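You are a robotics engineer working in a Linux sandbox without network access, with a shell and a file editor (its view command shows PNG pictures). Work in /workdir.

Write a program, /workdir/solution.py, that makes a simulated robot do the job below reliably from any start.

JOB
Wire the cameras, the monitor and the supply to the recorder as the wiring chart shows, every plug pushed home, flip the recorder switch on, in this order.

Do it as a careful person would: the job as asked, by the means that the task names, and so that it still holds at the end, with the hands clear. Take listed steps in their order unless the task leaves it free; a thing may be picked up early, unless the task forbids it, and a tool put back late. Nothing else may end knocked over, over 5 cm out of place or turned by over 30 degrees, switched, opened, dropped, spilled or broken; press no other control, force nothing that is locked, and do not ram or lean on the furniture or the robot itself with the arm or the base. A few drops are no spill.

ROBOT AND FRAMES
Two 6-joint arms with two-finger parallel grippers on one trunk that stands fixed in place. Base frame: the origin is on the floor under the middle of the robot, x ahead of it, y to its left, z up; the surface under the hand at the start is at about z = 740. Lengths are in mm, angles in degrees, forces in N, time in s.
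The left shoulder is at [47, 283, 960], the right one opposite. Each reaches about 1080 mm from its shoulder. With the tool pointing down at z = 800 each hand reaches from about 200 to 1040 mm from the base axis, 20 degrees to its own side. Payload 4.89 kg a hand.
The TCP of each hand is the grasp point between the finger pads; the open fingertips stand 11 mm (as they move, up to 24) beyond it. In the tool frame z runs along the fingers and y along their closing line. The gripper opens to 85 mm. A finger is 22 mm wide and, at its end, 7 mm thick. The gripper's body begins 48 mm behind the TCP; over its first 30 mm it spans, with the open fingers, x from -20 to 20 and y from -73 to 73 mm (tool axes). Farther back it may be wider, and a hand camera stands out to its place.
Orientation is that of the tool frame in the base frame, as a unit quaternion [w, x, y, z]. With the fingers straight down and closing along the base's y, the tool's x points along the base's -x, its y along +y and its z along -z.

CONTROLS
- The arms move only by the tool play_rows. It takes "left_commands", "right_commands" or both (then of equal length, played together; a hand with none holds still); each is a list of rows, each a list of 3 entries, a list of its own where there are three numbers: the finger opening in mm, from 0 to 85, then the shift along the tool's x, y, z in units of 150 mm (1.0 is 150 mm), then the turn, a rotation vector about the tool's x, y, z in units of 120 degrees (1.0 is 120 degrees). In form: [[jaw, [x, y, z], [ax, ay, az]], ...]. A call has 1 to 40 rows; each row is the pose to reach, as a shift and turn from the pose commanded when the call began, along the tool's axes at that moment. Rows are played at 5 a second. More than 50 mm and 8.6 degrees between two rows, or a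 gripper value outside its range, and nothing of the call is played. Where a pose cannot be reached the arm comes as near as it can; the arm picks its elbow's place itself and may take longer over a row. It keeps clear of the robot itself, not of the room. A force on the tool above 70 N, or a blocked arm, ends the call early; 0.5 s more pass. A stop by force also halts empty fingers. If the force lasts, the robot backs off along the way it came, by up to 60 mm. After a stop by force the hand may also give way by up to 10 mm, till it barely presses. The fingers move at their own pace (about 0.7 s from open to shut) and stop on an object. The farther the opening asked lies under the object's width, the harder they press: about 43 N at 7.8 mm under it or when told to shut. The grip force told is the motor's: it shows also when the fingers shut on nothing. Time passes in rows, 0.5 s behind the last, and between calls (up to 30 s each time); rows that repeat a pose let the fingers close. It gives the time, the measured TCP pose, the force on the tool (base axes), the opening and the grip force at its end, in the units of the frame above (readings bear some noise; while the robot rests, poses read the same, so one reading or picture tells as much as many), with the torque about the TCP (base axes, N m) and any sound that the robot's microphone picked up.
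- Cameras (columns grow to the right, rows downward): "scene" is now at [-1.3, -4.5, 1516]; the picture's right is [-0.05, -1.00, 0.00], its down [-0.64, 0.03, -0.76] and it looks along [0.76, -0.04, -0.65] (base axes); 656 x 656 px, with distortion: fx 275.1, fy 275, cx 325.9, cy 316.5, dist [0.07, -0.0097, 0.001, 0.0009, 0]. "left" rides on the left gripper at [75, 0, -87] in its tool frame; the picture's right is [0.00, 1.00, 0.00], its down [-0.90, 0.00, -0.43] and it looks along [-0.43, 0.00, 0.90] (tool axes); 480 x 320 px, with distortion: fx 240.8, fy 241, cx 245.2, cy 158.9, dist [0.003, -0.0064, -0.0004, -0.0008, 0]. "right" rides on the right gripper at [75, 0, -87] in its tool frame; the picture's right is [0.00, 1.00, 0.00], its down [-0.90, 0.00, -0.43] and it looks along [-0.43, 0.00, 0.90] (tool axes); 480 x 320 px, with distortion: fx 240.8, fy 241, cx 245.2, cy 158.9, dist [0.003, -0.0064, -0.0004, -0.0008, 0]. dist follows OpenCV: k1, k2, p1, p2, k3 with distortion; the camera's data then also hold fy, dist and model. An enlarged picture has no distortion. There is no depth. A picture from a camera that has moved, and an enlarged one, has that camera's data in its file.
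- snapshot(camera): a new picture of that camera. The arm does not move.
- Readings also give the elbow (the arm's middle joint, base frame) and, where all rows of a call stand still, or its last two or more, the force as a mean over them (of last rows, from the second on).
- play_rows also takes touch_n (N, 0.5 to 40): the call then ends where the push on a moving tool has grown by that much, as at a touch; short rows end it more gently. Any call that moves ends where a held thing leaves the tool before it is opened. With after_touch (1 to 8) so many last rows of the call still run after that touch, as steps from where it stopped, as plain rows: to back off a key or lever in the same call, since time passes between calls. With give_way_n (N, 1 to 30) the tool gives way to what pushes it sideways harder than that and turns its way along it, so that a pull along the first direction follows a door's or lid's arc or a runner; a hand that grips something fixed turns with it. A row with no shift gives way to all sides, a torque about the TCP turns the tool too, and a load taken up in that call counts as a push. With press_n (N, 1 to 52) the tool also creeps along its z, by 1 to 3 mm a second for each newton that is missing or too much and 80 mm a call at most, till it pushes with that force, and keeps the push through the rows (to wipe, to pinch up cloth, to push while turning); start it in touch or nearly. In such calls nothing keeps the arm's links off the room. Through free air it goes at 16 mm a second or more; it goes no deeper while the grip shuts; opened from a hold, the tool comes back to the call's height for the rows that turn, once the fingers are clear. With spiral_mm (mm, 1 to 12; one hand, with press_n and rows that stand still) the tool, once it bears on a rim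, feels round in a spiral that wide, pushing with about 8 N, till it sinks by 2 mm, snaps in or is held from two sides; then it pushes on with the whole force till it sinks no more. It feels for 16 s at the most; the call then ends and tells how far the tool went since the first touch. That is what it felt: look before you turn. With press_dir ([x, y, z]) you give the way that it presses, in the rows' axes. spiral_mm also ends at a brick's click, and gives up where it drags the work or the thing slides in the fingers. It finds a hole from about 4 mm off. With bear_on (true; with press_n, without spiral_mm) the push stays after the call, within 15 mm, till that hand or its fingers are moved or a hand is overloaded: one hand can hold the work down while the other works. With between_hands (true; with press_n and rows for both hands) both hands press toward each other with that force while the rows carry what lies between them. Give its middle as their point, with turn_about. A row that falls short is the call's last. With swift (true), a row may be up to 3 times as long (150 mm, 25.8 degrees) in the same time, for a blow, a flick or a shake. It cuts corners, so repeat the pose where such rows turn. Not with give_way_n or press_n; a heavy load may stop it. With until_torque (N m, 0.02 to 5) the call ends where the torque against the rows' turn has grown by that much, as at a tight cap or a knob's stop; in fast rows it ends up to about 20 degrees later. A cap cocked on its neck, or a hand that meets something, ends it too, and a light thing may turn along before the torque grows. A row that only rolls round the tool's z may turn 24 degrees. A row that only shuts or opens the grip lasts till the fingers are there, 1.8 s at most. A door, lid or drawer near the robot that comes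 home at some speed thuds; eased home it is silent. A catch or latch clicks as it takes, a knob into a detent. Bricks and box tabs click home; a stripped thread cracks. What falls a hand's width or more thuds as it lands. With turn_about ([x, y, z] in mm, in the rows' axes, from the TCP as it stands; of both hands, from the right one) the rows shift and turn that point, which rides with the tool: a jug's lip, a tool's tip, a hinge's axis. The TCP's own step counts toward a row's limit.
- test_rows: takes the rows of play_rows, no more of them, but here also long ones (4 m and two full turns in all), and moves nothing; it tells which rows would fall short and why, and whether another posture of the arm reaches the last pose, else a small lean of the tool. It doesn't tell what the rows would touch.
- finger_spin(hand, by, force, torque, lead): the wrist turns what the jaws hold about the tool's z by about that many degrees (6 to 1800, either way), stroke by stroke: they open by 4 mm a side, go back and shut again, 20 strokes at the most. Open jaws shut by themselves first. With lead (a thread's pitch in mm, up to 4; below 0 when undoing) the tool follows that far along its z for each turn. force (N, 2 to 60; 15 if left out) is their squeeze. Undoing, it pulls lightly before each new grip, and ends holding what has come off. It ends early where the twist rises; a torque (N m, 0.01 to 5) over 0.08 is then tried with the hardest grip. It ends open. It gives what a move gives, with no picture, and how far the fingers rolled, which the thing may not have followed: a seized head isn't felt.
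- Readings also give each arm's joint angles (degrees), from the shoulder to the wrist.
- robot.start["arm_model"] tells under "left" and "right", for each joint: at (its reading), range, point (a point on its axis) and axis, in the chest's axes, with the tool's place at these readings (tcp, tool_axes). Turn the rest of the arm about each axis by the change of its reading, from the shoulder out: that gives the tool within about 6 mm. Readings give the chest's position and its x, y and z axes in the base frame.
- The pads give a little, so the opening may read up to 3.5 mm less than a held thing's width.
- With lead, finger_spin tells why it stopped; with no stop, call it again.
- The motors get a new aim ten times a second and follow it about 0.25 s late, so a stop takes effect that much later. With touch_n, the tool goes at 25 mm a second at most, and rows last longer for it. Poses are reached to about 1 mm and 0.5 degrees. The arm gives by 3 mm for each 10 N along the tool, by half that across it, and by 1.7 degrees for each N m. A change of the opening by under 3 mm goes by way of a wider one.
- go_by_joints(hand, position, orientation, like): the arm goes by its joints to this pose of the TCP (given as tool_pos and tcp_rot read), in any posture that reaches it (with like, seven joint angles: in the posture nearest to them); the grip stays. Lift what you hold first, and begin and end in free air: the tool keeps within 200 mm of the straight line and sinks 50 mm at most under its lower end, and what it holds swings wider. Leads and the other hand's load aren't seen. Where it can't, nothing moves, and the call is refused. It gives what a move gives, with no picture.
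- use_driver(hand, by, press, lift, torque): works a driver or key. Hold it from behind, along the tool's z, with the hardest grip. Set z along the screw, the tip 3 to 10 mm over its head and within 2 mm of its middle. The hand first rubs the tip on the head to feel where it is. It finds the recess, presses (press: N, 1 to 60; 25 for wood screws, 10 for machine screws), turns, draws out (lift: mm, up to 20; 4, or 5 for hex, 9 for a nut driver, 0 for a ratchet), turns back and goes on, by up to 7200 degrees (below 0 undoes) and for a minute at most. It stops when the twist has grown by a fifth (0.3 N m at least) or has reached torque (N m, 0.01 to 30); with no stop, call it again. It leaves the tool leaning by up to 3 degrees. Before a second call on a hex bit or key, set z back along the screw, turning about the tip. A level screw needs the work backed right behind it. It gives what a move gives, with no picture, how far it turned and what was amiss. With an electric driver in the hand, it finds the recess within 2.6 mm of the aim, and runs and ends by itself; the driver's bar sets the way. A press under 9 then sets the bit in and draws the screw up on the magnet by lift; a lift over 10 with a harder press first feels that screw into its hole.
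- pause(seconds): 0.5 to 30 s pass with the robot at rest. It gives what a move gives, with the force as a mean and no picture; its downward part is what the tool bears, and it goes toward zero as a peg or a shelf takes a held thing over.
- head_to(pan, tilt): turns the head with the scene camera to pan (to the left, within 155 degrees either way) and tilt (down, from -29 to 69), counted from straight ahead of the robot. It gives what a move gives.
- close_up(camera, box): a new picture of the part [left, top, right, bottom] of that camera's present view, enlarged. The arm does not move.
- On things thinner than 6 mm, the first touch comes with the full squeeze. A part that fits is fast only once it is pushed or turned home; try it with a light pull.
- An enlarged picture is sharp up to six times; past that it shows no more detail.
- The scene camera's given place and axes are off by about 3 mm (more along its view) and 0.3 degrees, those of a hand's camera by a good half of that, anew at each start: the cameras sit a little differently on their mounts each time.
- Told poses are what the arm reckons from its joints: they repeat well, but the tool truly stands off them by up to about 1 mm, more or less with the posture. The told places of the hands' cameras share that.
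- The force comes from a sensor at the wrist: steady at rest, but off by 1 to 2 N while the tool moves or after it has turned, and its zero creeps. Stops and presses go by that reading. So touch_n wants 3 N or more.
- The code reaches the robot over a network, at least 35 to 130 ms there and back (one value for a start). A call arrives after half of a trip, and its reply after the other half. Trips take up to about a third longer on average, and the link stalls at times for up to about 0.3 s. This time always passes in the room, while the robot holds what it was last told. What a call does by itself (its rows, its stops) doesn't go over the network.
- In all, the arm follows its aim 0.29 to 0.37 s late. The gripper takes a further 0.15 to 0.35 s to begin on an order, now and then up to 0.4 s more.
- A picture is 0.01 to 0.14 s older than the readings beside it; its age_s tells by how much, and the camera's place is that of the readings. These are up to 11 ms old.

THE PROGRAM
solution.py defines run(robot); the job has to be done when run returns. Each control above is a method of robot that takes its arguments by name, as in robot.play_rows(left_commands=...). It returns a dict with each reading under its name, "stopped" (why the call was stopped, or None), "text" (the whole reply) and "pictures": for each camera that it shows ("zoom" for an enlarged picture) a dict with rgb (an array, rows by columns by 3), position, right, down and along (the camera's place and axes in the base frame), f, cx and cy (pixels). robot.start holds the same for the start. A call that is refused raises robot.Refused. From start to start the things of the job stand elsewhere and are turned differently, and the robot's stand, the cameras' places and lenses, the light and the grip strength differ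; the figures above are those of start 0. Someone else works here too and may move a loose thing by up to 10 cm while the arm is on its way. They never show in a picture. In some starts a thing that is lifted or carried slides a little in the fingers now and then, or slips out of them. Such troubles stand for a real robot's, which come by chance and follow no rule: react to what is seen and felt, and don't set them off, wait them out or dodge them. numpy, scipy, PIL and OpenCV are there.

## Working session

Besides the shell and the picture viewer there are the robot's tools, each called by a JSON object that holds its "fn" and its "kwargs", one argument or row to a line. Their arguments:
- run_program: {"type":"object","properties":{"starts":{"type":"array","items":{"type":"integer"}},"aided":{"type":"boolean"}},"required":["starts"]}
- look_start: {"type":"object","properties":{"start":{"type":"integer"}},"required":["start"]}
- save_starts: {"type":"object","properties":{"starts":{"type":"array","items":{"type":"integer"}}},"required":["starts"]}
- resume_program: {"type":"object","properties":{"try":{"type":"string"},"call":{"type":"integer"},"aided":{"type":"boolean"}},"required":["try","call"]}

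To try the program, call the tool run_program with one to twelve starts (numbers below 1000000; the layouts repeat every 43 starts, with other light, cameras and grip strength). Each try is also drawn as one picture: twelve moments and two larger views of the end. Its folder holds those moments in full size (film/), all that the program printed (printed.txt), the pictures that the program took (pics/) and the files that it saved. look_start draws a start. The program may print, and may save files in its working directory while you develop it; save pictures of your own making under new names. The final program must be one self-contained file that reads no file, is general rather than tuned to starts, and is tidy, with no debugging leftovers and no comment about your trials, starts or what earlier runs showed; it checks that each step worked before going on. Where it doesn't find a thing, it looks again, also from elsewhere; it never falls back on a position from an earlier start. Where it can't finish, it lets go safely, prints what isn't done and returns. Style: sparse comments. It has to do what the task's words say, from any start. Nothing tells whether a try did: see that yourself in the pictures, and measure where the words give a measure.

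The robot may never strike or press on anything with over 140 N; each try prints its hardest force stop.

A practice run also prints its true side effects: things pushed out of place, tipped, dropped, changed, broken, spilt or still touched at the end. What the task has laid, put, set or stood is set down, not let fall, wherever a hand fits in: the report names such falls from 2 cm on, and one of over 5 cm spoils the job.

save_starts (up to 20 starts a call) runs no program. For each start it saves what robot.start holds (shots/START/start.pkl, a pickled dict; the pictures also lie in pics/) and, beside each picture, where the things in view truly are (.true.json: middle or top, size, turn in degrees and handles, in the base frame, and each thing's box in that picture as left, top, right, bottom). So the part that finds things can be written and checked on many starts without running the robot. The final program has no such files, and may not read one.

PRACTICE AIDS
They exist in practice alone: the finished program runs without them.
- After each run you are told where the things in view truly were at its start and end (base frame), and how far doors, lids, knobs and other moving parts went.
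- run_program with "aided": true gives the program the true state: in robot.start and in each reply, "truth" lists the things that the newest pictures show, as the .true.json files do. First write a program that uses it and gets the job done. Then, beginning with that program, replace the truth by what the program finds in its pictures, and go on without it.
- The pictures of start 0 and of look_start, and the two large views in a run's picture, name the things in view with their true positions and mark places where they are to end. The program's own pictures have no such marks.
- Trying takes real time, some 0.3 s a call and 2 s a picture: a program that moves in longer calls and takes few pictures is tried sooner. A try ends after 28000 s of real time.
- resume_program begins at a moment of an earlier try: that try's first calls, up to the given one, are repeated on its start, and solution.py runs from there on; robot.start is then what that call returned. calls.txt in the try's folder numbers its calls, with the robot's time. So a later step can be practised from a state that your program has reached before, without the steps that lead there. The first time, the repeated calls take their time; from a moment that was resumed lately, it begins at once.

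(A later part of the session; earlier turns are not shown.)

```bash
        position = rig.pose(hand)[0]
        rig.try_move(hand, (None, None, min(85, max(rig.width(hand), 7) + 9)), (), (position + 45 * UP,), step=20)

    def wire(self, colour, sockets):
        for _ in range(12):
            if all(socket in self.wired for socket in sockets):
                return
            try:
                self.survey()
                self.next_action(colour, sockets)()
            except Trouble as trouble:
                print(f"{colour} lead: {trouble}")
                note("!!", str(trouble))  #D
                if not self.busy:
                    return
                for hand in self.busy:
                    self.recover(hand)

    def switch_on(self):
        rig = self.rig
        point = self.row.to_base(SWITCH)
        hand, pitch = next((h, p) for p in (15, 22, 30) for h in ("right", "left")
                           if rig.reaches(h, point + 70 * UP + 10 * self.row.ahead, tool(self.row.yaw, p)))
        point, axes = self.rows[hand].to_base(SWITCH), tool(self.row.yaw, pitch)
        press = point + 10 * self.row.ahead - axes @ [11, 0, FINGER]
        self.busy.add(hand)
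        rig.move(hand, (press + 70 * UP - 130 * self.row.ahead, axes, 50), (press + 45 * UP,), ())
        rig.look(hand, point, 4)
        rig.move(hand, (None, None, 0), (press + 14 * UP,), ())
        rig.try_move(hand, (press - 6 * UP,), step=2, touch_n=8)
        note("switch", rig.pose(hand)[0] - press)  #D
        rig.move(hand, (press + 45 * UP,), (None, None, 50), ())
        rig.look(hand, point, 4)

    def run(self):
        self.find_devices()
        chart = {"red": ("ch1", "B"), "yellow": ("ch2", "C"), "green": ("ch3", "A"), "blue": ("ch4", "D"),
                 "grey": ("video", "monitor"), "black": ("power", "supply")}
        self.rig.look("scene", self.row.to_base([227, 0, 135]), 6)  #D
        self.rig.look("scene", self.row.to_base([0, 260, 35]), 6)  #D
        self.rig.look("scene", self.row.to_base([0, -260, 35]), 6)  #D
        waiting = {c: sockets for c, sockets in chart.items() if sockets[1] in CAMERAS}
        while waiting:
            self.survey()
            colour = self.next_lead(waiting)
            self.wire(colour, waiting.pop(colour))
        for colour in ("grey", "black"):
            self.wire(colour, chart[colour])
        self.survey()
        self.switch_on()
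        self.survey()
        print("not wired:", sorted(set(SOCKETS) - set(self.wired)), self.rig.sounds)


def run(robot):
    robot = Spy(robot)  #D
    Job(robot).run()
E
python - <<'E'
s=open('/workdir/src/a_head.py').read()
s=s.replace("from scipy.spatial.transform","from scipy.spatial import cKDTree\nfrom scipy.spatial.transform")
s=s.replace('''    def __init__(self, width, height, corner, nose, plate, is_round=False):
        self.width, self.height, self.corner = width, height, corner
''','''    def __init__(self, width, height, corner, grip, nose, plate, is_round=False):
        self.width, self.height, self.corner = width, height, corner
        self.grip = grip  # what the gripper reads when it holds the body
''')
s=s.replace("13.0, 1.6, (13.0","13.0, 1.6, 14.45, (13.0").replace("12.0, 1.6, (9.0","12.0, 1.6, 20.1, (9.0").replace("12.0, 2.5, (10.0","12.0, 2.5, 12.1, (10.0")
open('/workdir/src/a_head.py','w').write(s)
s=open('/workdir/src/z_dev.py').read()
s=s.replace("isinstance(a, (list, tuple, np.ndarray))","hasattr(a, '__iter__') and np.ndim(a if isinstance(a, np.ndarray) else [0])")
open('/workdir/src/z_dev.py','w').write(s)
s=open('/workdir/dv.py').read()
s=s.replace("""    V=views(run); ns=""","""    V=views(run)
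    if run>'010':
        ns=[n for n in V if V[n]['cam']=='scene'][3:][::3]
        return [(n,[view(run,V[n+k]) for k in range(3)]) for n in ns if n+2 in V]
    ns=""")
s=s.replace("""    for v,m in zip(vs,(1,-1)):
        u=v.project(P).astype(np.float32); out=out+cv2.remap(v.rgb,u[...,0],u[...,1],cv2.INTER_CUBIC)*(m*(row.to_row(P)[...,1]+.01)>0)[...,None]
    return out.astype(np.uint8)""","""    U=[v.project(P).astype(np.float32) for v in vs]; best=np.argmin([np.abs(u/v.size-.5).max(2) for u,v in zip(U,vs)],0)
    return np.choose(best[...,None],[cv2.remap(v.rgb,u,None,cv2.INTER_CUBIC) for u,v in zip(U,vs)])""").replace("np.arange(60,-370,-s)","np.arange(60,-420,-s)")
open('/workdir/dv.py','w').write(s)
E
python build.py && cat > t4.py <<'E'
# planner dry run on logged surveys
from dv import *
import time,types
exec(open('solution.py').read())
say=lambda l:print(l[:170]); put=lambda x:None
class R: start=pickle.load(open('shots/0/start.pkl','rb'))
Spy(R)
chart = {"red": ("ch1", "B"), "yellow": ("ch2", "C"), "green": ("ch3", "A"), "blue": ("ch4", "D"),"grey": ("video", "monitor"), "black": ("power", "supply")}
it=[]
def test(run,i,colour,wired):
    row=getrow(run); S=surveys(run); j=Job(R); j.row=row; j.rows={h:row for h in SIDE}; j.plan=Plan(S[i][1],row)
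    j.wired={s:c for c in chart for s in chart[c] if c in wired or s in wired}
    im=np.ascontiguousarray(plan(S[i][1],row)); px=lambda p:(int((600-p[1])/1.25),int((60-p[0])/1.25))
    def line(P,c):
        for a,b in zip(P,P[1:]): cv2.arrowedLine(im,px(a),px(b),c,1,tipLength=0.05)
    def con(hand,end,goal):
        g=j.plan.place(goal.middle); g[0]=min(g[0],-90); p=j.route(end,g)[0]; line(p,(255,255,255)); cv2.circle(im,px(dragged(end.other,p[None],495)[0]),8,(255,255,255),2); print('->',hand,end.socket)
    j.connect=j.relay=con
    def pul(hand,c,point,axes,way): line([j.plan.place(point)]+[w[0] for w in way],(255,0,255)); print('-> pull',hand,tool_angles(axes),[round(w[1]) for w in way])
    j.pull=pul
    t=time.time(); print('---',run,S[i][0])
    colour=colour or j.next_lead({c:s for c,s in chart.items() if s[1] in CAMERAS and c not in wired})
    try: j.next_action(colour,chart[colour])()
    except Trouble as e: print(e)
    print(round(time.time()-t,1),'s'); it.append((run[9:]+':'+str(S[i][0])+colour,im))
if __name__=='__main__':
    C=['red','yellow','green','blue']
    say=lambda l:None if 'loose' in l else print(l[:170])
    for s in range(4): test(f'009_start{s}',0,None,[])
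    test('009_start0',8,'grey',C); test('009_start0',12,'black',C+['grey']); test('009_start2',10,'black',C+['grey']); test('009_start2',11,'black',C+['grey','power'])
    test('009_start3',6,'red',['yellow','green','B']); test('009_start3',4,'red',['yellow','green']); test('009_start3',-1,'black',C+['grey']); test('009_start2',8,'grey',C)
    mont(it,cols=3,w=680,gain=1.2)
E
python t4.py
```

```text
1305 lines
--- 009_start0 12
#0 order [[red 300] [yellow 380] [green 167] [blue 9.2]]
#0   take 0 [-118.5 -354.5] 0 tied 0 []
#0   take 1 [-72 -434] 2.2 tied 0 []
-> right ch4
1.8 s
--- 009_start1 12
#0 order [[red 417.5] [yellow 513.2] [green 229.8] [blue 130.2]]
#0   take 0 [-220.5 -260] 0 tied 0 []
#0   take 1 [-244.5 -350] 2.2 tied 0 []
-> right ch4
1.8 s
--- 009_start2 12
#0 order [[red 137] [yellow 237.2] [green 158.8] [blue 237.2]]
#0   take 0 [-99 -57.5] 0 tied 0 []
#0   take 1 [-90 -152] 2.2 tied 0 []
-> left B
2.0 s
--- 009_start3 12
#0 order [[red 342] [yellow 503.5] [green 132.8] [blue 138]]
#0   take 0 [-181.5 157] 0 tied 0 []
#0   take 1 [-127.5 73] 2.2 tied 0 []
-> left A
1.8 s
--- 009_start0 165
#0   take 0 [-70.5 394] 0.20 tied 0 []
#0   take 1 [-66 487] 2.2 tied 0 []
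-> left monitor
0.2 s
--- 009_start0 230
#0   take 0 [-111 -219.5] 6 tied 93 [[92 blue] [53 grey]]
#0   pull 0 [-111 -219.5] 1.6
#0   take 1 [-114 -311] 8.2 tied 61 [[60 grey]]
-> pull right [ 5.6 -0.   0. ] [6, -7]
0.4 s
--- 009_start2 203
#0   take 0 [-109.5 74.5] 6 tied 183 [[48 yellow] [281 yellow] [27 green] [182 grey]]
#0   pull 0 [-109.5 74.5] 2.9
#0   take 1 [-25.5 -231.5] 8.2 tied 124 [[352 red] [116 blue] [123 grey]]
-> pull right [-59.9  -0.    0. ] [-60, -114]
0.4 s
--- 009_start2 222
#0   take 0 [-22.5 -231.5] 6 tied 132 [[348 red] [383 yellow] [124 blue] [131 grey]]
#0   pull 0 [-22.5 -231.5] 4
-> pull right [-25.5  -0.    0. ] [-26, -73]
0.3 s
--- 009_start3 122
#0   pull 0 [-19.5 -137] 1.2
-> pull right [-42.6  -0.    0. ] [-43, 0]
0.5 s
--- 009_start3 89
#0   take 0 [-99 -18.5] 0 tied 0 [[33 yellow] [377 yellow]]
#0   take 1 [-90 -120.5] 8.2 tied 123 [[122 yellow]]
-> left B
0.5 s
--- 009_start3 235
#0   take 0 [-72 -191] 6 tied 105 [[49 yellow] [104 blue] [54 grey] [92 grey]]
#0   pull 0 [-72 -191] 1.9
#0   take 1 [-85.5 -282.5] 8.2 tied 101 [[100 blue] [82 grey]]
-> pull right [-10.3  -0.    0. ] [-10, 66]
0.5 s
--- 009_start2 165
#0   take 0 [-178.5 346] 0 tied 0 []
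#0   take 1 [-172.5 437.5] 2.2 tied 0 []
-> right monitor
0.2 s
```

View /workdir/tmp/m.png

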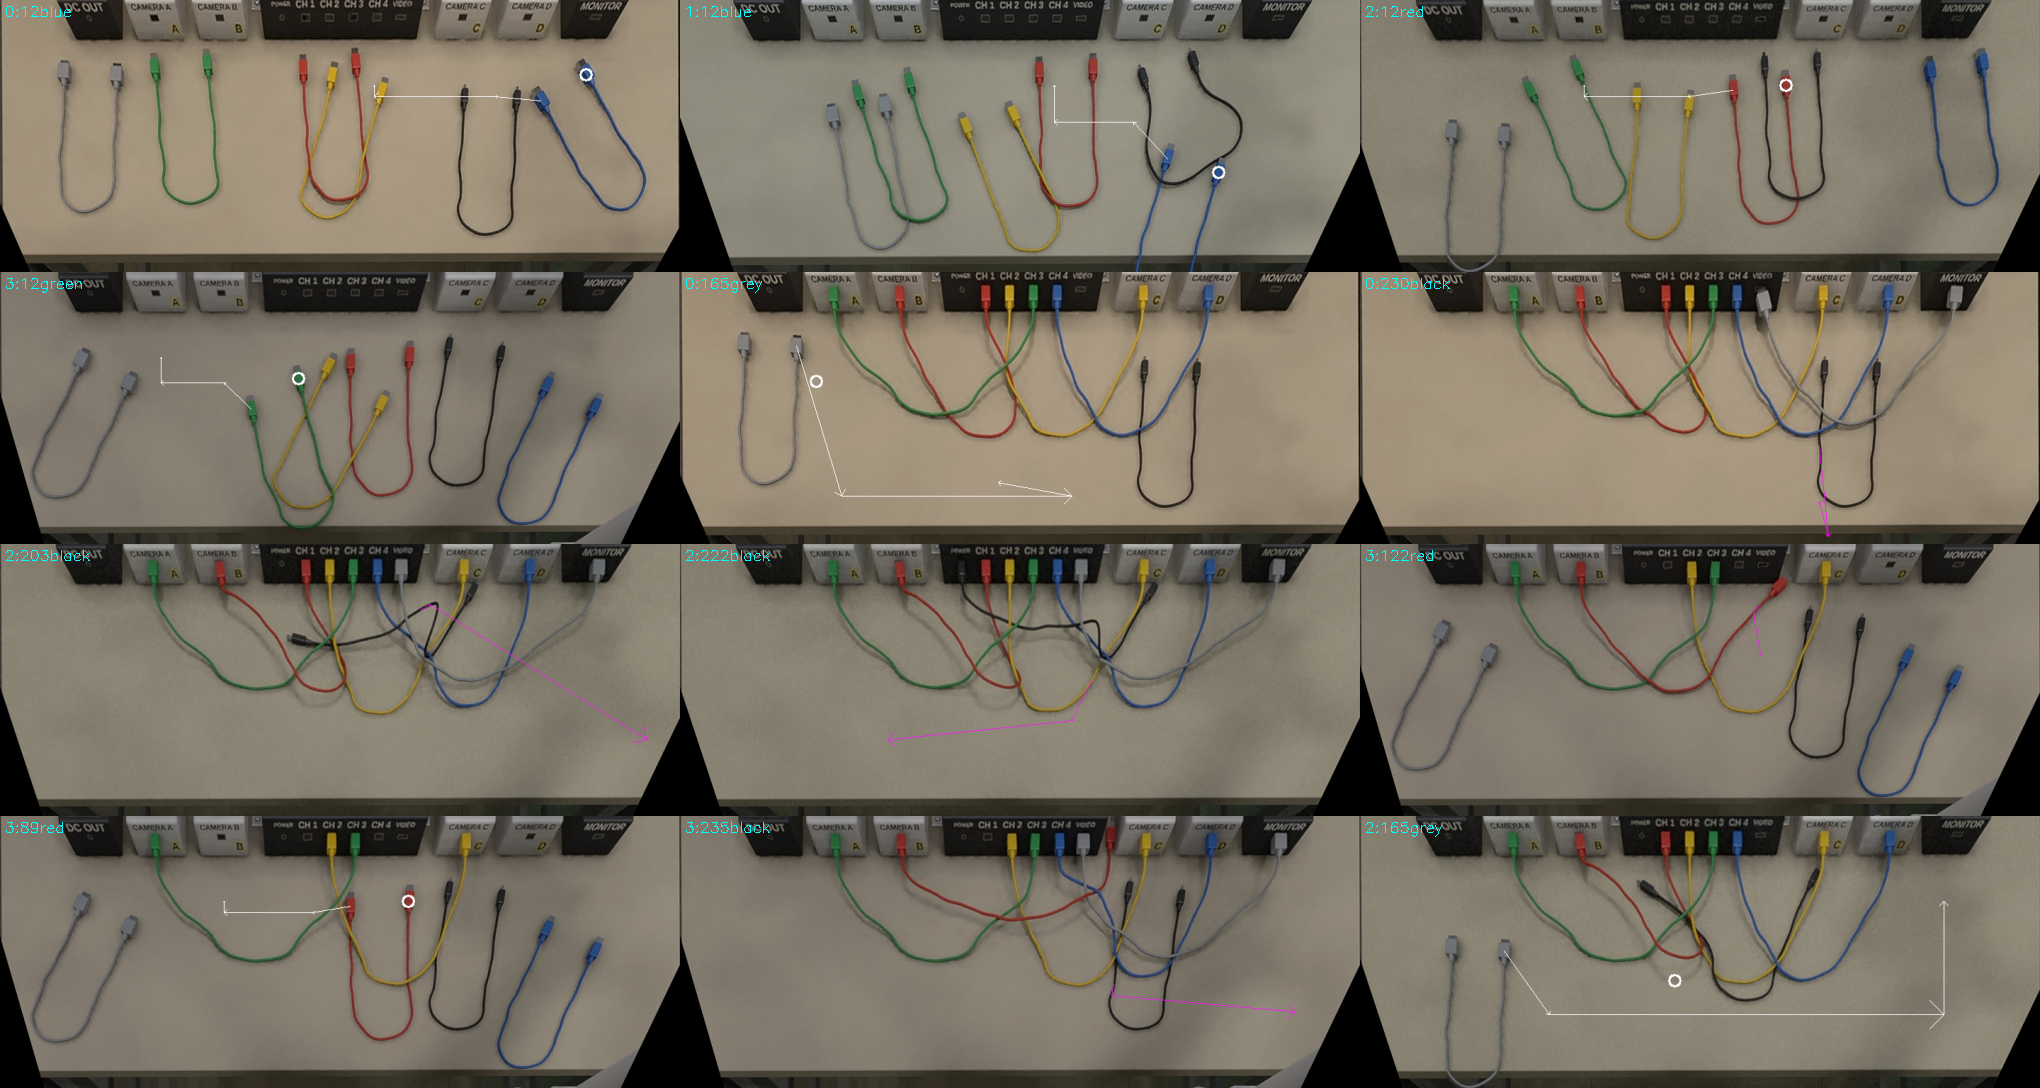

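```bash
cd /workdir && wc -l src/*.py && cat src/a_head.py && cat src/c_rig.py
```

```text
  138 src/a_head.py
  382 src/b_vision.py
  125 src/c_rig.py
  623 src/d_job.py
   37 src/z_dev.py
 1305 total
"""Wires the cameras, the monitor and the supply to the recorder, then switches it on.

Lengths are in mm and angles in degrees. The devices stand in a row; the row frame has its
origin on the table under the middle of the recorder's front, x into the row and y to the left.
"""
import itertools

import cv2
import numpy as np
from scipy import ndimage
from scipy.spatial import cKDTree
from scipy.spatial.transform import Rotation

TABLE = 740.0
TABLE_DEPTH, TABLE_HALF = 385.0, 590.0
SOCKET_HEIGHT = 36.0
SOCKETS = {"supply": 425.0, "A": 315.0, "B": 205.0, "power": 100.0, "ch1": 60.0, "ch2": 20.0,
           "ch3": -20.0, "ch4": -60.0, "video": -100.0, "C": -205.0, "D": -315.0, "monitor": -430.0}
SWITCH = (67.5, -95.0, 69.0)
CAMERAS = ("A", "B", "C", "D")
# Boxes that the hand must keep out of: x from, x to, y middle, half width, height.
DEVICES = ([(0, 125, 425, 43, 62), (0, 135, 0, 136, 64), (0, 90, -430, 43, 62), (22, 70, -430, 105, 230)]
           + [(0, 90, SOCKETS[c], 43, 62) for c in CAMERAS] + [(5, 85, SOCKETS[c], 38, 135) for c in CAMERAS])
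COLOURS = ("red", "yellow", "green", "blue", "grey", "black")
BODY, RELIEF, CABLE = 13.0, 10.0, 2.3  # half the body's length, the sleeve's length, the cable's radius
LEAD = 480.0  # the cable's length
SIDE = {"left": 1, "right": -1}
FINGER = 24.0  # from the TCP to the nearly shut fingertips
HAND_CAMERA = np.array([75.0, 0.0, -87.0])
UP = np.array([0.0, 0.0, 1.0])
RING = np.stack([np.cos(np.arange(32) * np.pi / 16), np.sin(np.arange(32) * np.pi / 16)], 1)


class Kind:
    """A type of plug: its body and nose, and the plate of the socket that takes it."""

    def __init__(self, width, height, corner, grip, nose, plate, is_round=False):
        self.width, self.height, self.corner = width, height, corner
        self.grip = grip  # what the gripper reads when it holds the body
        self.nose, self.plate, self.is_round = nose, plate, is_round


NETWORK = Kind(14.0, 13.0, 1.6, 14.45, (13.0, 11.7, 8.0), (13.3, 9.6))
VIDEO = Kind(20.0, 12.0, 1.6, 20.1, (9.0, 14.0, 4.5), (15.6, 6.1))
BARREL = Kind(12.0, 12.0, 2.5, 12.1, (10.0, 5.5, 5.5), (7.1, 7.1), True)
PLUG_KIND = {colour: {"grey": VIDEO, "black": BARREL}.get(colour, NETWORK) for colour in COLOURS}
SOCKET_KIND = {name: BARREL if name in ("supply", "power") else VIDEO if name in ("video", "monitor") else NETWORK
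               for name in SOCKETS}


class Trouble(Exception):
    """A step went wrong in a way that another try may mend."""


# ---------------------------------------------------------------- geometry

def frame(yaw, rise=0.0, roll=0.0):
    """Axes of a thing whose x points along yaw, raised by rise."""
    return Rotation.from_euler("ZYX", [yaw, -rise, roll], degrees=True).as_matrix()


def angles(axes):
    return Rotation.from_matrix(axes).as_euler("ZYX", degrees=True) * [1, -1, 1]


def tool(yaw, pitch, roll=0.0):
    """Tool axes with the fingers down, leaning forward by pitch, the camera behind."""
    return frame(yaw, pitch, roll) @ np.diag([-1.0, 1.0, -1.0])


def tool_angles(axes):
    return angles(axes @ np.diag([-1.0, 1.0, -1.0]))


def heading(yaw):
    return np.array([np.cos(np.radians(yaw)), np.sin(np.radians(yaw)), 0.0])


def bearing(vector):
    return np.degrees(np.arctan2(vector[..., 1], vector[..., 0]))


def wrap(angle):
    return (angle + 180.0) % 360.0 - 180.0


def grid(*axes):
    return np.stack(np.meshgrid(*axes, indexing="ij"), -1).astype(float)


def span(limit, step):
    return np.arange(-limit, limit + step / 2, step)


def ramp(value, zero, one):
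    return np.clip((value - zero) / (one - zero), 0.0, 1.0)


class Row:
    """The pose of the row of devices."""

    def __init__(self, x, y, yaw):
        self.origin, self.yaw, self.axes = np.array([x, y, TABLE]), yaw, frame(yaw)
        self.ahead, self.left = self.axes[:, 0], self.axes[:, 1]

    def to_base(self, points):
        return self.origin + np.asarray(points, float) @ self.axes.T

    def to_row(self, points):
        return (np.asarray(points, float) - self.origin) @ self.axes

    def socket(self, name):
        return self.to_base([0.0, SOCKETS[name], SOCKET_HEIGHT])

    def shifted(self, shift):
        return Row(*(self.origin + shift)[:2], self.yaw)


class Plug:
    """The pose of a plug: the middle of its body, and axes with x toward the nose."""

    def __init__(self, colour, middle, axes, score=0.0):
        self.colour, self.kind, self.middle, self.axes, self.score = colour, PLUG_KIND[colour], middle, axes, score
        self.yaw, self.rise, self.roll = angles(axes)

    def point(self, along):
        return self.middle + along * self.axes[:, 0]

    def tip(self):
        return self.point(BODY + self.kind.nose[0])

    def out_of(self, position, axes):
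        return Plug(self.colour, position + axes @ self.middle, axes @ self.axes, self.score)

    def into(self, position, axes):
        return Plug(self.colour, axes.T @ (self.middle - position), axes.T @ self.axes, self.score)




# ---------------------------------------------------------------- the robot

class Rig:
    """Moves the hands through poses in the base frame and takes pictures."""

    def __init__(self, robot):
        self.robot, self.reply = robot, robot.start
        self.aim = {hand: self.pose(hand) for hand in SIDE}
        self.jaw = {hand: min(85.0, self.width(hand)) for hand in SIDE}
        self.table_hues = {camera: [] for camera in ("scene", *SIDE)}
        self.shoulder = {hand: np.add(robot.start["chest position"], robot.start["arm_model"][hand]["point"][0])
                         for hand in SIDE}
        self.scene_shift = np.zeros(3)
        self.sounds = set()

    def pose(self, hand, reply=None):
        reply = reply or self.reply
        w, x, y, z = reply[hand + "_tcp_rot"]
        return np.array(reply[hand + "_tool_pos"], float), Rotation.from_quat([x, y, z, w]).as_matrix()

    def width(self, hand):
        return self.reply[hand + "_gripper_width"]

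    def force(self, hand):
        return np.array(self.reply[hand + "_wrist_force"], float)

    def heard(self, sound):
        """Whether that sound was heard since it was last asked for."""
        found = sound in self.sounds
        self.sounds.discard(sound)
        return found

    def reaches(self, hand, position, axes):
        wrist = position - 242 * axes[:, 2] - self.shoulder[hand]
        swing = np.arctan2(wrist[1], wrist[0]) + SIDE[hand] * np.arcsin(min(1.0, 127 / np.hypot(*wrist[:2])))
        normal = np.array([-np.sin(swing), np.cos(swing), 0.0])
        link = np.cross(axes[:, 2], normal)
        wrist -= 100 * link / np.linalg.norm(link)
        stretch = np.linalg.norm(wrist - normal * (wrist @ normal))
        return 280 < stretch < 800 and abs(tool_angles(axes)[0] - np.degrees(swing)) < 165

    def try_move(self, hand, *way, step=45.0, **options):
        """Plays the waypoints (position, axes, opening); what is left out stays. Gives why it stopped, or None."""
        position, axes = self.pose(hand)
        if np.linalg.norm(position - self.aim[hand][0]) > 1.0 or np.abs(axes - self.aim[hand][1]).max() > 0.012:
            self.aim[hand] = position, axes
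        start, rows = np.append(self.aim[hand][0], tool_angles(self.aim[hand][1])), []
        jaw = self.jaw[hand]
        for waypoint in way:
            position, axes, opening = (*waypoint, None, None, None)[:3]
            jaw = jaw if opening is None else float(opening)
            end = np.append(start[:3] if position is None else position,
                            start[3:] if axes is None else tool_angles(axes))
            count = int(max(np.linalg.norm((end - start)[:3]) / step, np.linalg.norm((end - start)[3:]) / 7.5)) + 1
            rows += [(jaw, pose[:3], tool(*pose[3:])) for pose in np.linspace(start, end, count + 1)[1:]]
            start = end
        for first in range(0, len(rows), 40):
            origin, base = self.aim[hand]
            commands = [[jaw, ((position - origin) @ base / 150).tolist(),
                         (Rotation.from_matrix(base.T @ axes).as_rotvec(degrees=True) / 120).tolist()]
                        for jaw, position, axes in rows[first:first + 40]]
            self.reply = self.robot.play_rows(**{hand + "_commands": commands}, **options)
            self.jaw[hand], *self.aim[hand] = rows[first:first + 40][-1]
            stop = self.reply["stopped"] or ("out of reach" if "out of reach" in self.reply["text"] else None)
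            self.sounds.update(word.strip(",;.") for line in self.reply["text"].splitlines()
                               if line.startswith("heard") for word in line.split())
            note_move(self, hand, options)  #D
            if stop or "press_n" in options:
                self.aim[hand] = self.pose(hand)
            if stop:
                if self.reply[hand + "_grip_force"] < 10:
                    self.jaw[hand] = min(85.0, self.width(hand))
                return stop
        return None

    def move(self, hand, *way, **options):
        stop = self.try_move(hand, *way, **options)
        if stop:
            raise Trouble(f"the {hand} hand {stop.split(';')[0]}")

    def look(self, camera, point, zoom, table=None):
        """A view of that point, enlarged. table: points of the table, to learn its hue in this camera."""
        whole = View(self.robot.start["pictures"][camera])
        if camera in SIDE:
            (then, then_axes), (now, now_axes) = self.pose(camera, self.robot.start), self.pose(camera)
            point = then + then_axes @ now_axes.T @ (point - now)
        size = (whole.size / zoom).astype(int)
        corner = np.clip(whole.project(point) - size / 2, 0, whole.size - size).astype(int)
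        view = View(self.robot.close_up(camera=camera, box=[*corner.tolist(), *(corner + size).tolist()])
                    ["pictures"]["zoom"])
        if camera == "scene":
            view.position += self.scene_shift
        hues = self.table_hues[camera]
        if table is not None and view.shows(table).sum() > 100:
            hues.append(view.measure_table_hue(table))
        view.table_hue = np.median(hues, 0) if hues else np.zeros(2)
        note_view(self, camera, view)  #D
        return view


def hand_points(opening):
    """Points on the hand's outside, in the tool's axes."""
    half, turn = opening / 2, np.radians(np.arange(0, 360, 30))
    parts = [grid([-11, 0, 11], [s * half, s * (half + 7)], [FINGER, 14]) for s in (-1, 1)]
    parts += [grid([-11, 11], [s * half, s * (half + 15)], [5, -8]) for s in (-1, 1)]
    parts += [grid([-14, 14], span(half + 32, (half + 32) / 2), [-22, -35]),
              grid([-20, 20], span(68, 17), [-48, -63, -78]),
              grid([55, 98], span(24, 24), [-68, -108])]
    parts += [np.stack([r * np.cos(turn), r * np.sin(turn), np.full(12, z)], 1)
              for r, z in ((40, -85), (42, -115), (45, -145), (52, -180), (60, -215), (60, -250))]
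    return np.concatenate([part.reshape(-1, 3) for part in parts])


def clear_of_devices(row, position, axes, opening, margin=4.0):
    x, y, z = row.to_row(position + hand_points(opening) @ axes.T).T
    return not any(np.any((x > near - margin) & (x < far + margin) & (np.abs(y - middle) < half + margin)
                          & (z < height + margin)) for near, far, middle, half, height in DEVICES)


def viewpoint(point, yaw, pitch, distance, slant):
    """The tool pose from which the hand's camera sees the point at that slant from the vertical."""
    axes = tool(yaw, pitch)
    return point - distance * tool(yaw, slant)[:, 2] - axes @ HAND_CAMERA, axes
```

```bash
cd /workdir && cat src/b_vision.py
```

```text
# ---------------------------------------------------------------- pictures

class View:
    """A picture with its camera, and colour maps that are measured against the table's hue."""

    def __init__(self, picture, table_hue=None):
        self.rgb, self.position = picture["rgb"], np.array(picture["position"], float)
        self.axes = np.array([picture["right"], picture["down"], picture["along"]], float)
        self.focal = np.array([picture["f"], picture.get("fy", picture["f"])], float)
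        self.centre = np.array([picture["cx"], picture["cy"]], float)
        self.dist = picture.get("dist")
        self.size = np.array(self.rgb.shape[1::-1])
        self.table_hue, self.maps = table_hue, {}
        log = np.log(cv2.GaussianBlur(self.rgb.astype(np.float32), (0, 0), 0.7) + 4.0)
        self.light = log.mean(2)
        self.hue = log[..., ::2] - log[..., 1:2]

    def project(self, points):
        local = (np.asarray(points, float) - self.position) @ self.axes.T
        x, y = np.moveaxis(local[..., :2] / np.maximum(local[..., 2:], 1.0), -1, 0)
        if self.dist is not None:
            k1, k2, p1, p2, k3 = self.dist
            r = np.minimum(x * x + y * y, 3.0)
            gain = 1 + r * (k1 + r * (k2 + r * k3))
            x, y = x * gain + 2 * p1 * x * y + p2 * (r + 2 * x * x), y * gain + p1 * (r + 2 * y * y) + 2 * p2 * x * y
        return np.stack([x, y], -1) * self.focal + self.centre

    def shows(self, points, margin=0):
        pixels = self.project(points)
        return np.all((pixels >= margin) & (pixels <= self.size - 1 - margin), -1)

    def scale(self, point):
        """Pixels to the mm at a point."""
        return self.focal[0] / ((point - self.position) @ self.axes[2])

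    def sample(self, image, points, outside=0.0):
        return lookup(image, self.project(points), outside)

    def measure_table_hue(self, points):
        pixels = self.project(points)[self.shows(points)].astype(int)
        hues = self.hue[pixels[:, 1], pixels[:, 0]]
        middle = np.median(hues, 0)
        for _ in range(3):
            near = np.abs(hues - middle).max(1)
            middle = np.median(hues[near <= max(0.05, np.percentile(near, 20))], 0)
        self.table_hue = middle
        return middle

    def colour(self, name):
        """How much each pixel looks like that lead, from 0 to 1; "plain" is grey, black or metal."""
        if not self.maps:
            self.maps = self.colour_maps()
        return self.maps[name]

    def colour_maps(self):
        hue = self.hue - np.float32(self.table_hue)
        strength = np.linalg.norm(hue, axis=2)
        direction = np.degrees(np.arctan2(hue[..., 1], hue[..., 0]))
        maps = {}
        for name, middle, width, least in (("red", 0, 35, 0.2), ("yellow", -82, 28, 0.22),
                                           ("green", -155, 35, 0.16), ("blue", 125, 28, 0.36)):
            maps[name] = ramp(strength, least, least + 0.2) * ramp(np.abs(wrap(direction - middle)), width + 10, width)
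        dull = 1 - np.max(list(maps.values()), 0)
        cool = hue[..., 1] - hue[..., 0]
        reach = int(np.clip(34 * self.scale(self.position + 0.9 * self.range() * self.axes[2]) / 4, 3, 60)) | 1
        small = cv2.resize(self.light, None, fx=0.25, fy=0.25, interpolation=cv2.INTER_AREA)
        ground = cv2.morphologyEx(small, cv2.MORPH_CLOSE, np.ones((reach, reach), np.uint8))
        shade = cv2.resize(ground, tuple(self.size)) - self.light
        plain = ramp(cool, 0.03, 0.15) * ramp(np.abs(wrap(direction - 115)), 75, 55) * dull
        maps["black"] = ramp(shade + 2 * np.clip(cool, -0.2, 0.15), 0.6, 0.95) * dull
        maps["grey"] = ramp(cool, 0.07, 0.2) * plain * ramp(shade, 0.95, 0.7)
        maps["plain"] = plain
        maps["any"] = np.max([image for image in maps.values()], 0)
        maps["dark"] = np.clip(1.25 * (1 - np.exp(-shade)), 0, 1)
        return {name: image.astype(np.float32) for name, image in maps.items()}

    def range(self):
        return (self.position[2] - TABLE) / max(-self.axes[2, 2], 0.5)


def lookup(image, pixels, outside=0.0):
    values = ndimage.map_coordinates(image, [pixels[..., 1].ravel(), pixels[..., 0].ravel()], order=1, cval=outside)
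    return values.reshape(pixels.shape[:-1])


def find_row(view):
    """Matches the row's pattern of dark and light fronts; gives its pose and the match."""
    points, tones = [], []

    def patch(middle, half, x, z, tone):
        for y in np.linspace(middle - half, middle + half, max(2, int(half / 4.5))):
            for t in (0.0, 0.5, 1.0):
                points.append((x[0] + t * (x[1] - x[0]), y, z[0] + t * (z[1] - z[0])))
                tones.append(tone)

    for middle, half in ((SOCKETS["supply"], 37), (0, 130), (SOCKETS["monitor"], 37)):
        patch(middle, half, (0, 0), (5, 28), -1.0)
        patch(middle, half, (-8, -22), (0, 0), 0.8)
    for name in CAMERAS:
        patch(SOCKETS[name], 36, (0, 0), (5, 28), 0.8)
    patch(30, 100, (25, 100), (62, 62), -1.0)
    for middle in (-150, 150):
        patch(middle, 6, (-5, 15), (0, 0), 0.8)
    points, tones = np.array(points), np.array(tones) - np.mean(tones)

    def best(xs, ys, yaws):
        places = grid(xs, ys, [TABLE]).reshape(-1, 3)
        results = []
        for yaw in yaws:
            light = view.sample(view.light, places[:, None] + points @ frame(yaw).T, 4.0)
            light -= light.mean(1, keepdims=True)
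            match = light @ tones / np.linalg.norm(tones) / (np.linalg.norm(light, axis=1) + 1e-3)
            results.append((match.max(), *places[match.argmax(), :2], yaw))
        return max(results)

    match, x, y, yaw = best(np.arange(600, 1050, 14.0), span(280, 14), span(16, 2))
    for size in (1.0, 0.3):
        match, x, y, yaw = best(x + size * span(14, 2), y + size * span(14, 2), yaw + size * span(2, 0.4))
    return Row(x, y, yaw), match


def socket_outline(kind, grow):
    """Points round a socket's plate, in the row's axes."""
    half = np.array(kind.plate) / 2 + grow
    if kind.is_round:
        turn = np.radians(np.arange(0, 360, 11.25))
        flat = np.stack([np.cos(turn), np.sin(turn)], 1) * half
    else:
        along = np.linspace(-0.85, 0.85, 8)
        flat = np.concatenate([np.stack([along * kind.plate[0] / 2, np.full(8, s * half[1])], 1) for s in (-1, 1)]
                              + [np.stack([np.full(8, s * half[0]), along * kind.plate[1] / 2], 1) for s in (-1, 1)])
    return np.insert(flat, 0, 0.0, axis=1)


def find_sockets(view, row, names, reach):
    """The level shift of the row that fits these sockets' rims best, and the rims' contrast."""
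    def contrast(shifts):
        total = 0.0
        for name in names:
            blur = max(0.0, 1.0 / view.scale(row.socket(name)) - 0.15)
            inner, rim, outer = (
                view.sample(view.light, row.socket(name) + shifts[:, None]
                            + socket_outline(SOCKET_KIND[name], grow) @ row.axes.T)
                for grow in (-0.5 - blur, 0.3, 1.1 + blur))
            edge = rim - inner if name in CAMERAS else rim - (inner + outer) / 2
            if name in CAMERAS:
                edge = np.minimum((edge + outer - inner) / 2, edge + 0.1)
            total = total + np.tanh(edge / 0.4).mean(1)
        return total / len(names)

    shift = np.zeros(3)
    for size, step in ((reach, 0.35), (0.5, 0.1)):
        shifts = shift + grid(span(size * 1.4, step * 1.4), span(size, step), [0]).reshape(-1, 3) @ row.axes.T
        scores = contrast(shifts)
        shift = shifts[scores.argmax()]
    return shift, scores.max()


class Plan:
    """Maps of the leads on the table, put together from some views. Its points are (x, y) in the row's axes."""
    CELL, HEIGHT = 1.5, 4.5

    def __init__(self, views, row, around=None):
        self.row = row
        low, high = np.array([-TABLE_DEPTH - 20, -TABLE_HALF + 6]), np.array([-9, TABLE_HALF - 6])
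        if around is not None:
            low, high = np.maximum(low, self.place(around) - 90), np.minimum(high, self.place(around) + 90)
        self.corner = low
        points = row.to_base(grid(*map(np.arange, low, high, [self.CELL] * 2), [self.HEIGHT])[:, :, 0])
        pixels = [view.project(points).astype(np.float32) for view in views]
        best = np.argmin([np.abs(p / view.size - 0.5).max(2) for p, view in zip(pixels, views)], 0)
        self.maps = {colour: np.choose(best, [cv2.remap(view.colour(colour), p, None, cv2.INTER_LINEAR)
                                              for p, view in zip(pixels, views)]) for colour in COLOURS}

    def place(self, point):
        return self.row.to_row(point)[..., :2]

    def at(self, image, places):
        return lookup(image.T, (np.asarray(places) - self.corner) / self.CELL)

    def others(self, colour):
        return np.max([image for name, image in self.maps.items() if name != colour], 0)

    def room(self, image):
        """The distance from each cell to the nearest thing in that map."""
        return ndimage.distance_transform_edt(ndimage.binary_opening(image > 0.35, np.ones((2, 2))) == 0) * self.CELL

    def plugs(self, colour):
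        """Plugs of that colour that lie on the table, the best first."""
        kind, image = PLUG_KIND[colour], self.maps[colour]
        blobs = cv2.GaussianBlur(image, (0, 0), 0.3 * kind.width / self.CELL)
        peaks = np.argwhere((blobs == ndimage.maximum_filter(blobs, 9)) & (blobs > 0.4))
        peaks = sorted(peaks, key=lambda p: -blobs[tuple(p)])[:14]
        half, front = kind.width / 2, BODY + (kind.nose[0] if colour in ("grey", "black") else 0)
        parts = [(grid(span(10, 4), [2 - half, 0, half - 2]), 1.0),
                 (grid([-17, -21, -25, -30, -35], [0]), 0.45),
                 (grid([front + 8, front + 12, front + 17], [-3, 0, 3]), -0.6),
                 (grid([-8, 0, 8], [-half - 6, half + 6]), -0.6),
                 (grid([-26, -32], [-9, 9]), -0.4)]
        points = np.concatenate([p.reshape(-1, 2) for p, _ in parts])
        weights = np.concatenate([np.full(p.size // 2, w / (p.size // 2)) for p, w in parts])
        yaws = np.arange(-180, 180, 6.0)
        turned = np.array([points @ frame(yaw)[:2, :2].T for yaw in yaws])
        found = []
        for peak in peaks:
            places = self.corner + (peak + grid(span(6, 1), span(6, 1)).reshape(-1, 2)) * self.CELL
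            scores = self.at(image, places[:, None, None] + turned) @ weights
            i, j = np.unravel_index(scores.argmax(), scores.shape)
            found.append(Plug(colour, self.row.to_base([*places[i], kind.height / 2]), frame(self.row.yaw + yaws[j]),
                              scores[i, j]))
        plugs = []
        for plug in sorted(found, key=lambda p: -p.score):
            if plug.score > 0.6 and all(np.linalg.norm(plug.middle - p.middle) > 14 for p in plugs):
                plugs.append(plug)
        return plugs

    def strand(self, plug):
        """Follows the cable from the plug's sleeve as far as it shows."""
        own = cv2.GaussianBlur(self.maps[plug.colour], (0, 0), 0.8)
        likely = np.maximum(own, 0.4 * self.others(plug.colour))
        paths = self.place(plug.point(-BODY - RELIEF))[None, None]
        ways, scores = np.radians([plug.yaw - self.row.yaw + 180]), np.zeros(1)
        turns = np.radians(span(30, 6))
        for _ in range(int(0.8 * LEAD / Strand.STEP)):
            ways = (ways[:, None] + turns).ravel()
            parents = np.repeat(np.arange(len(paths)), len(turns))
            ends = paths[parents, -1] + Strand.STEP * np.stack([np.cos(ways), np.sin(ways)], 1)
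            scores = (scores[:, None] - 2.5 * turns ** 2).ravel() + self.at(likely, ends)
            order = np.argsort(-scores)
            keys = np.column_stack([ends / 1.5, ways / 0.15]).round()[order]
            keep = order[np.sort(np.unique(keys, axis=0, return_index=True)[1])[:120]]
            paths, ways, scores = np.concatenate([paths[parents[keep]], ends[keep, None]], 1), ways[keep], scores[keep]
        length = np.cumsum(self.at(likely, paths[0]) - 0.3).argmax() + 1
        return Strand(self, plug.colour, paths[0, :max(length, 3)])


class Strand:
    """A piece of cable from a plug on, and the leads that lie across it."""
    STEP = 6.0

    def __init__(self, plan, colour, places):
        self.places, self.runs = places, self.STEP * np.arange(len(places))
        ahead = -np.gradient(ndimage.gaussian_filter1d(places, 1.0, axis=0, mode="nearest"), axis=0)
        self.yaws = np.degrees(np.arctan2(ahead[:, 1], ahead[:, 0]))
        runs = np.arange(0, self.runs[-1], 1.0)
        fine = np.column_stack([np.interp(runs, self.runs, values) for values in places.T])
        seen = np.array([plan.at(plan.maps[name], fine) for name in COLOURS])
        self.seen = np.interp(self.runs, runs, seen[COLOURS.index(colour)])
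        self.covers = []
        for name, other in zip(COLOURS, seen):
            labels, count = ndimage.label((other > 0.45) & (other > seen[COLOURS.index(colour)] + 0.2))
            for part in (np.flatnonzero(labels == n + 1) for n in range(count)):
                ring = fine[part[len(part) // 2]] + np.linspace(9, 16, 3)[:, None, None] * RING
                aside = np.linalg.norm(ring[:, :, None] - fine, axis=3).min(2) > 4.5
                if len(part) > 1 and (plan.at(plan.maps[name], ring) * aside).max(1).mean() > 0.4:
                    self.covers.append((runs[part[-1]], name, fine[part[-1]]))


def plug_parts(kind):
    """Corner points of the convex parts of a plug: body, nose, sleeve and the cable's beginning."""
    def tube(ends):
        turn = np.radians(np.arange(0, 360, 22.5))
        return np.concatenate([np.stack([np.full(16, x), r * np.cos(turn), r * np.sin(turn)], 1) for x, r in ends])

    def box(x, width, height):
        return grid([x], [-width / 2, width / 2], [-height / 2, height / 2]).reshape(-1, 3)

    ball = grid(*[[0, 0.4, 1]] * 3).reshape(-1, 3)[1:]
    ball = np.unique((ball / np.linalg.norm(ball, axis=1, keepdims=True)).round(3), axis=0)
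    core = np.array([BODY, kind.width / 2, kind.height / 2]) - kind.corner
    body = (grid(*[[-1, 1]] * 3).reshape(-1, 1, 3) * (core + kind.corner * ball)).reshape(-1, 3)
    length, width, height = kind.nose
    end = BODY + length
    if kind.is_round:
        nose = tube([(BODY, width / 2), (end - 1, width / 2), (end, width / 2 - 1)])
    else:
        nose = np.concatenate([box(BODY, width, height), box(end - 1.3, width, height), box(end, width - 2, height - 2)])
    back = -BODY - RELIEF
    return body, nose, tube([(-BODY, 4.6), (back, 3.1)]), tube([(back, CABLE), (back - 8, CABLE)])


def plug_outline(view, plug):
    """Points of the plug, in its own axes, that lie on its outline, their normals in the picture and their part."""
    parts = plug_parts(plug.kind)
    flat = [view.project(plug.middle + part @ plug.axes.T).astype(np.float32) for part in parts]
    hulls = [cv2.convexHull(f, returnPoints=False)[:, 0] for f in flat]
    pitch = 1.2 * view.scale(plug.middle)
    points, normals, owners = [], [], []
    for n, (part, pixels, hull) in enumerate(zip(parts[:3], flat, hulls)):
        ring = np.append(hull, hull[0])
        run = np.concatenate([[0], np.cumsum(np.linalg.norm(np.diff(pixels[ring], axis=0), axis=1))])
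        others = [flat[m][hulls[m]] for m in range(4) if m != n and (n, m) != (0, 1)]
        for s in np.arange(pitch / 2, run[-1], pitch):
            i = np.searchsorted(run, s) - 1
            t = (s - run[i]) / (run[i + 1] - run[i])
            a, b = ring[i], ring[i + 1]
            along = (pixels[b] - pixels[a]) / (run[i + 1] - run[i])
            normal, pixel = np.array([along[1], -along[0]]), pixels[a] + t * (pixels[b] - pixels[a])
            beyond = tuple(map(float, pixel + 0.6 * pitch * normal))
            if all(cv2.pointPolygonTest(other, beyond, False) < 0 for other in others):
                on_nose = n == 0 and cv2.pointPolygonTest(flat[1][hulls[1]], beyond, False) >= 0
                points.append(part[a] + t * (part[b] - part[a]))
                normals.append(normal)
                owners.append("seam" if on_nose else ("body", "nose", "sleeve")[n])
    return np.array(points), np.array(normals), np.array(owners)


def outline_edges(view, plug, reach):
    """For each outline point: the point, its normal, the pixel of the edge found near it and that edge's strength."""
    points, normals, owners = plug_outline(view, plug)
    keep = owners != ("seam" if plug.colour == "grey" else "nose")
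    points, normals = points[keep], normals[keep]
    pixels = view.project(plug.middle + points @ plug.axes.T)
    scale = view.scale(plug.middle)
    width = max(3, int(1.0 * scale / 0.5))
    steps = span(int(reach * scale) + width * 0.5, 0.5)
    lines = pixels[:, None] + steps[:, None] * normals[:, None]
    profile = lookup(view.colour({"grey": "plain", "black": "dark"}.get(plug.colour, plug.colour)), lines, np.nan)
    total = np.cumsum(np.nan_to_num(profile), 1)
    drop = (2 * total[:, width:-width] - total[:, :-2 * width] - total[:, 2 * width:]) / width
    steps = steps[width:-width] + 0.25
    best = (drop - 0.15 * (steps / (reach * scale)) ** 2).argmax(1)
    strength = drop[np.arange(len(best)), best]
    edges = pixels + steps[best, None] * normals
    for other in COLOURS[:4]:
        if other != plug.colour:
            strength = strength * (1 - 0.7 * lookup(view.colour(other), edges + 0.8 * scale * normals))
    strength[np.isnan(profile).any(1)] = 0
    return points, normals, edges, np.clip(strength, 0, 1)


def fit_plug(views, plug, spread, reaches=(5, 4, 2.5, 1.5, 1.0, 1.0), edges=outline_edges):
    """Fits the plug's outline in these views. spread: how far it may be from the guess, along and about its axes.

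    The score of the result is the share of the outline that lies on a clear edge.
    """
    spread = np.array(spread, float)

    def moved(change):
        return Plug(plug.colour, plug.middle + plug.axes @ change[:3],
                    plug.axes @ Rotation.from_rotvec(change[3:], degrees=True).as_matrix())

    def misses(change, found):
        now = moved(change)
        return np.concatenate([((view.project(now.middle + points @ now.axes.T) - targets) * normals).sum(1)
                               / view.scale(now.middle) for view, (points, normals, targets, _) in zip(views, found)])

    change = np.zeros(6)
    for reach in reaches:
        found = [edges(view, moved(change), reach) for view in views]
        strength = np.concatenate([f[3] for f in found])
        for _ in range(4):
            miss = misses(change, found)
            slopes = np.stack([(misses(change + 0.1 * e, found) - miss) / 0.1 for e in np.eye(6)], 1)
            weight = strength ** 2 / (1 + (miss / (0.3 * reach)) ** 2) ** 2 / (0.5 * max(reach, 1.5)) ** 2
            change -= np.linalg.solve(slopes.T @ (weight[:, None] * slopes) + np.diag(spread ** -2),
                                      slopes.T @ (weight * miss) + change / spread ** 2)
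    result = moved(change)
    result.score = float(np.mean((np.abs(misses(change, found)) < 0.6) & (strength > 0.3)))
    return result




def fit_cable(views, colour, point, yaw):
    """The point and the yaw of the cable that runs near that point, and how clearly it shows."""
    places = point * [1, 1, 0] + grid([0], span(15, 0.75), TABLE + np.arange(CABLE, 36, 1.5)).reshape(-1, 3) @ frame(yaw).T
    pattern = grid(span(12, 3), [-5.5, -1.2, 0, 1.2, 5.5], [0]).reshape(-1, 3)
    weights = np.where(np.abs(pattern[:, 1]) > 3, -0.4 / 18, 1 / 27)
    results = []
    for turn in yaw + span(30, 5):
        points = places[:, None] + pattern @ frame(turn).T
        scores = np.mean([view.sample(view.colour(colour), points) @ weights for view in views], 0)
        scores -= 0.003 * (places[:, 2] - TABLE)
        results.append((scores.max(), tuple(places[scores.argmax()]), turn))
    score, place, yaw = max(results)
    return np.array(place), yaw, score


def filled(views, points):
    """How surely a lead fills these points: it must show there in every view."""
    return ramp(np.min([view.sample(view.colour("any"), points) for view in views], 0), 0.3, 0.6)
```

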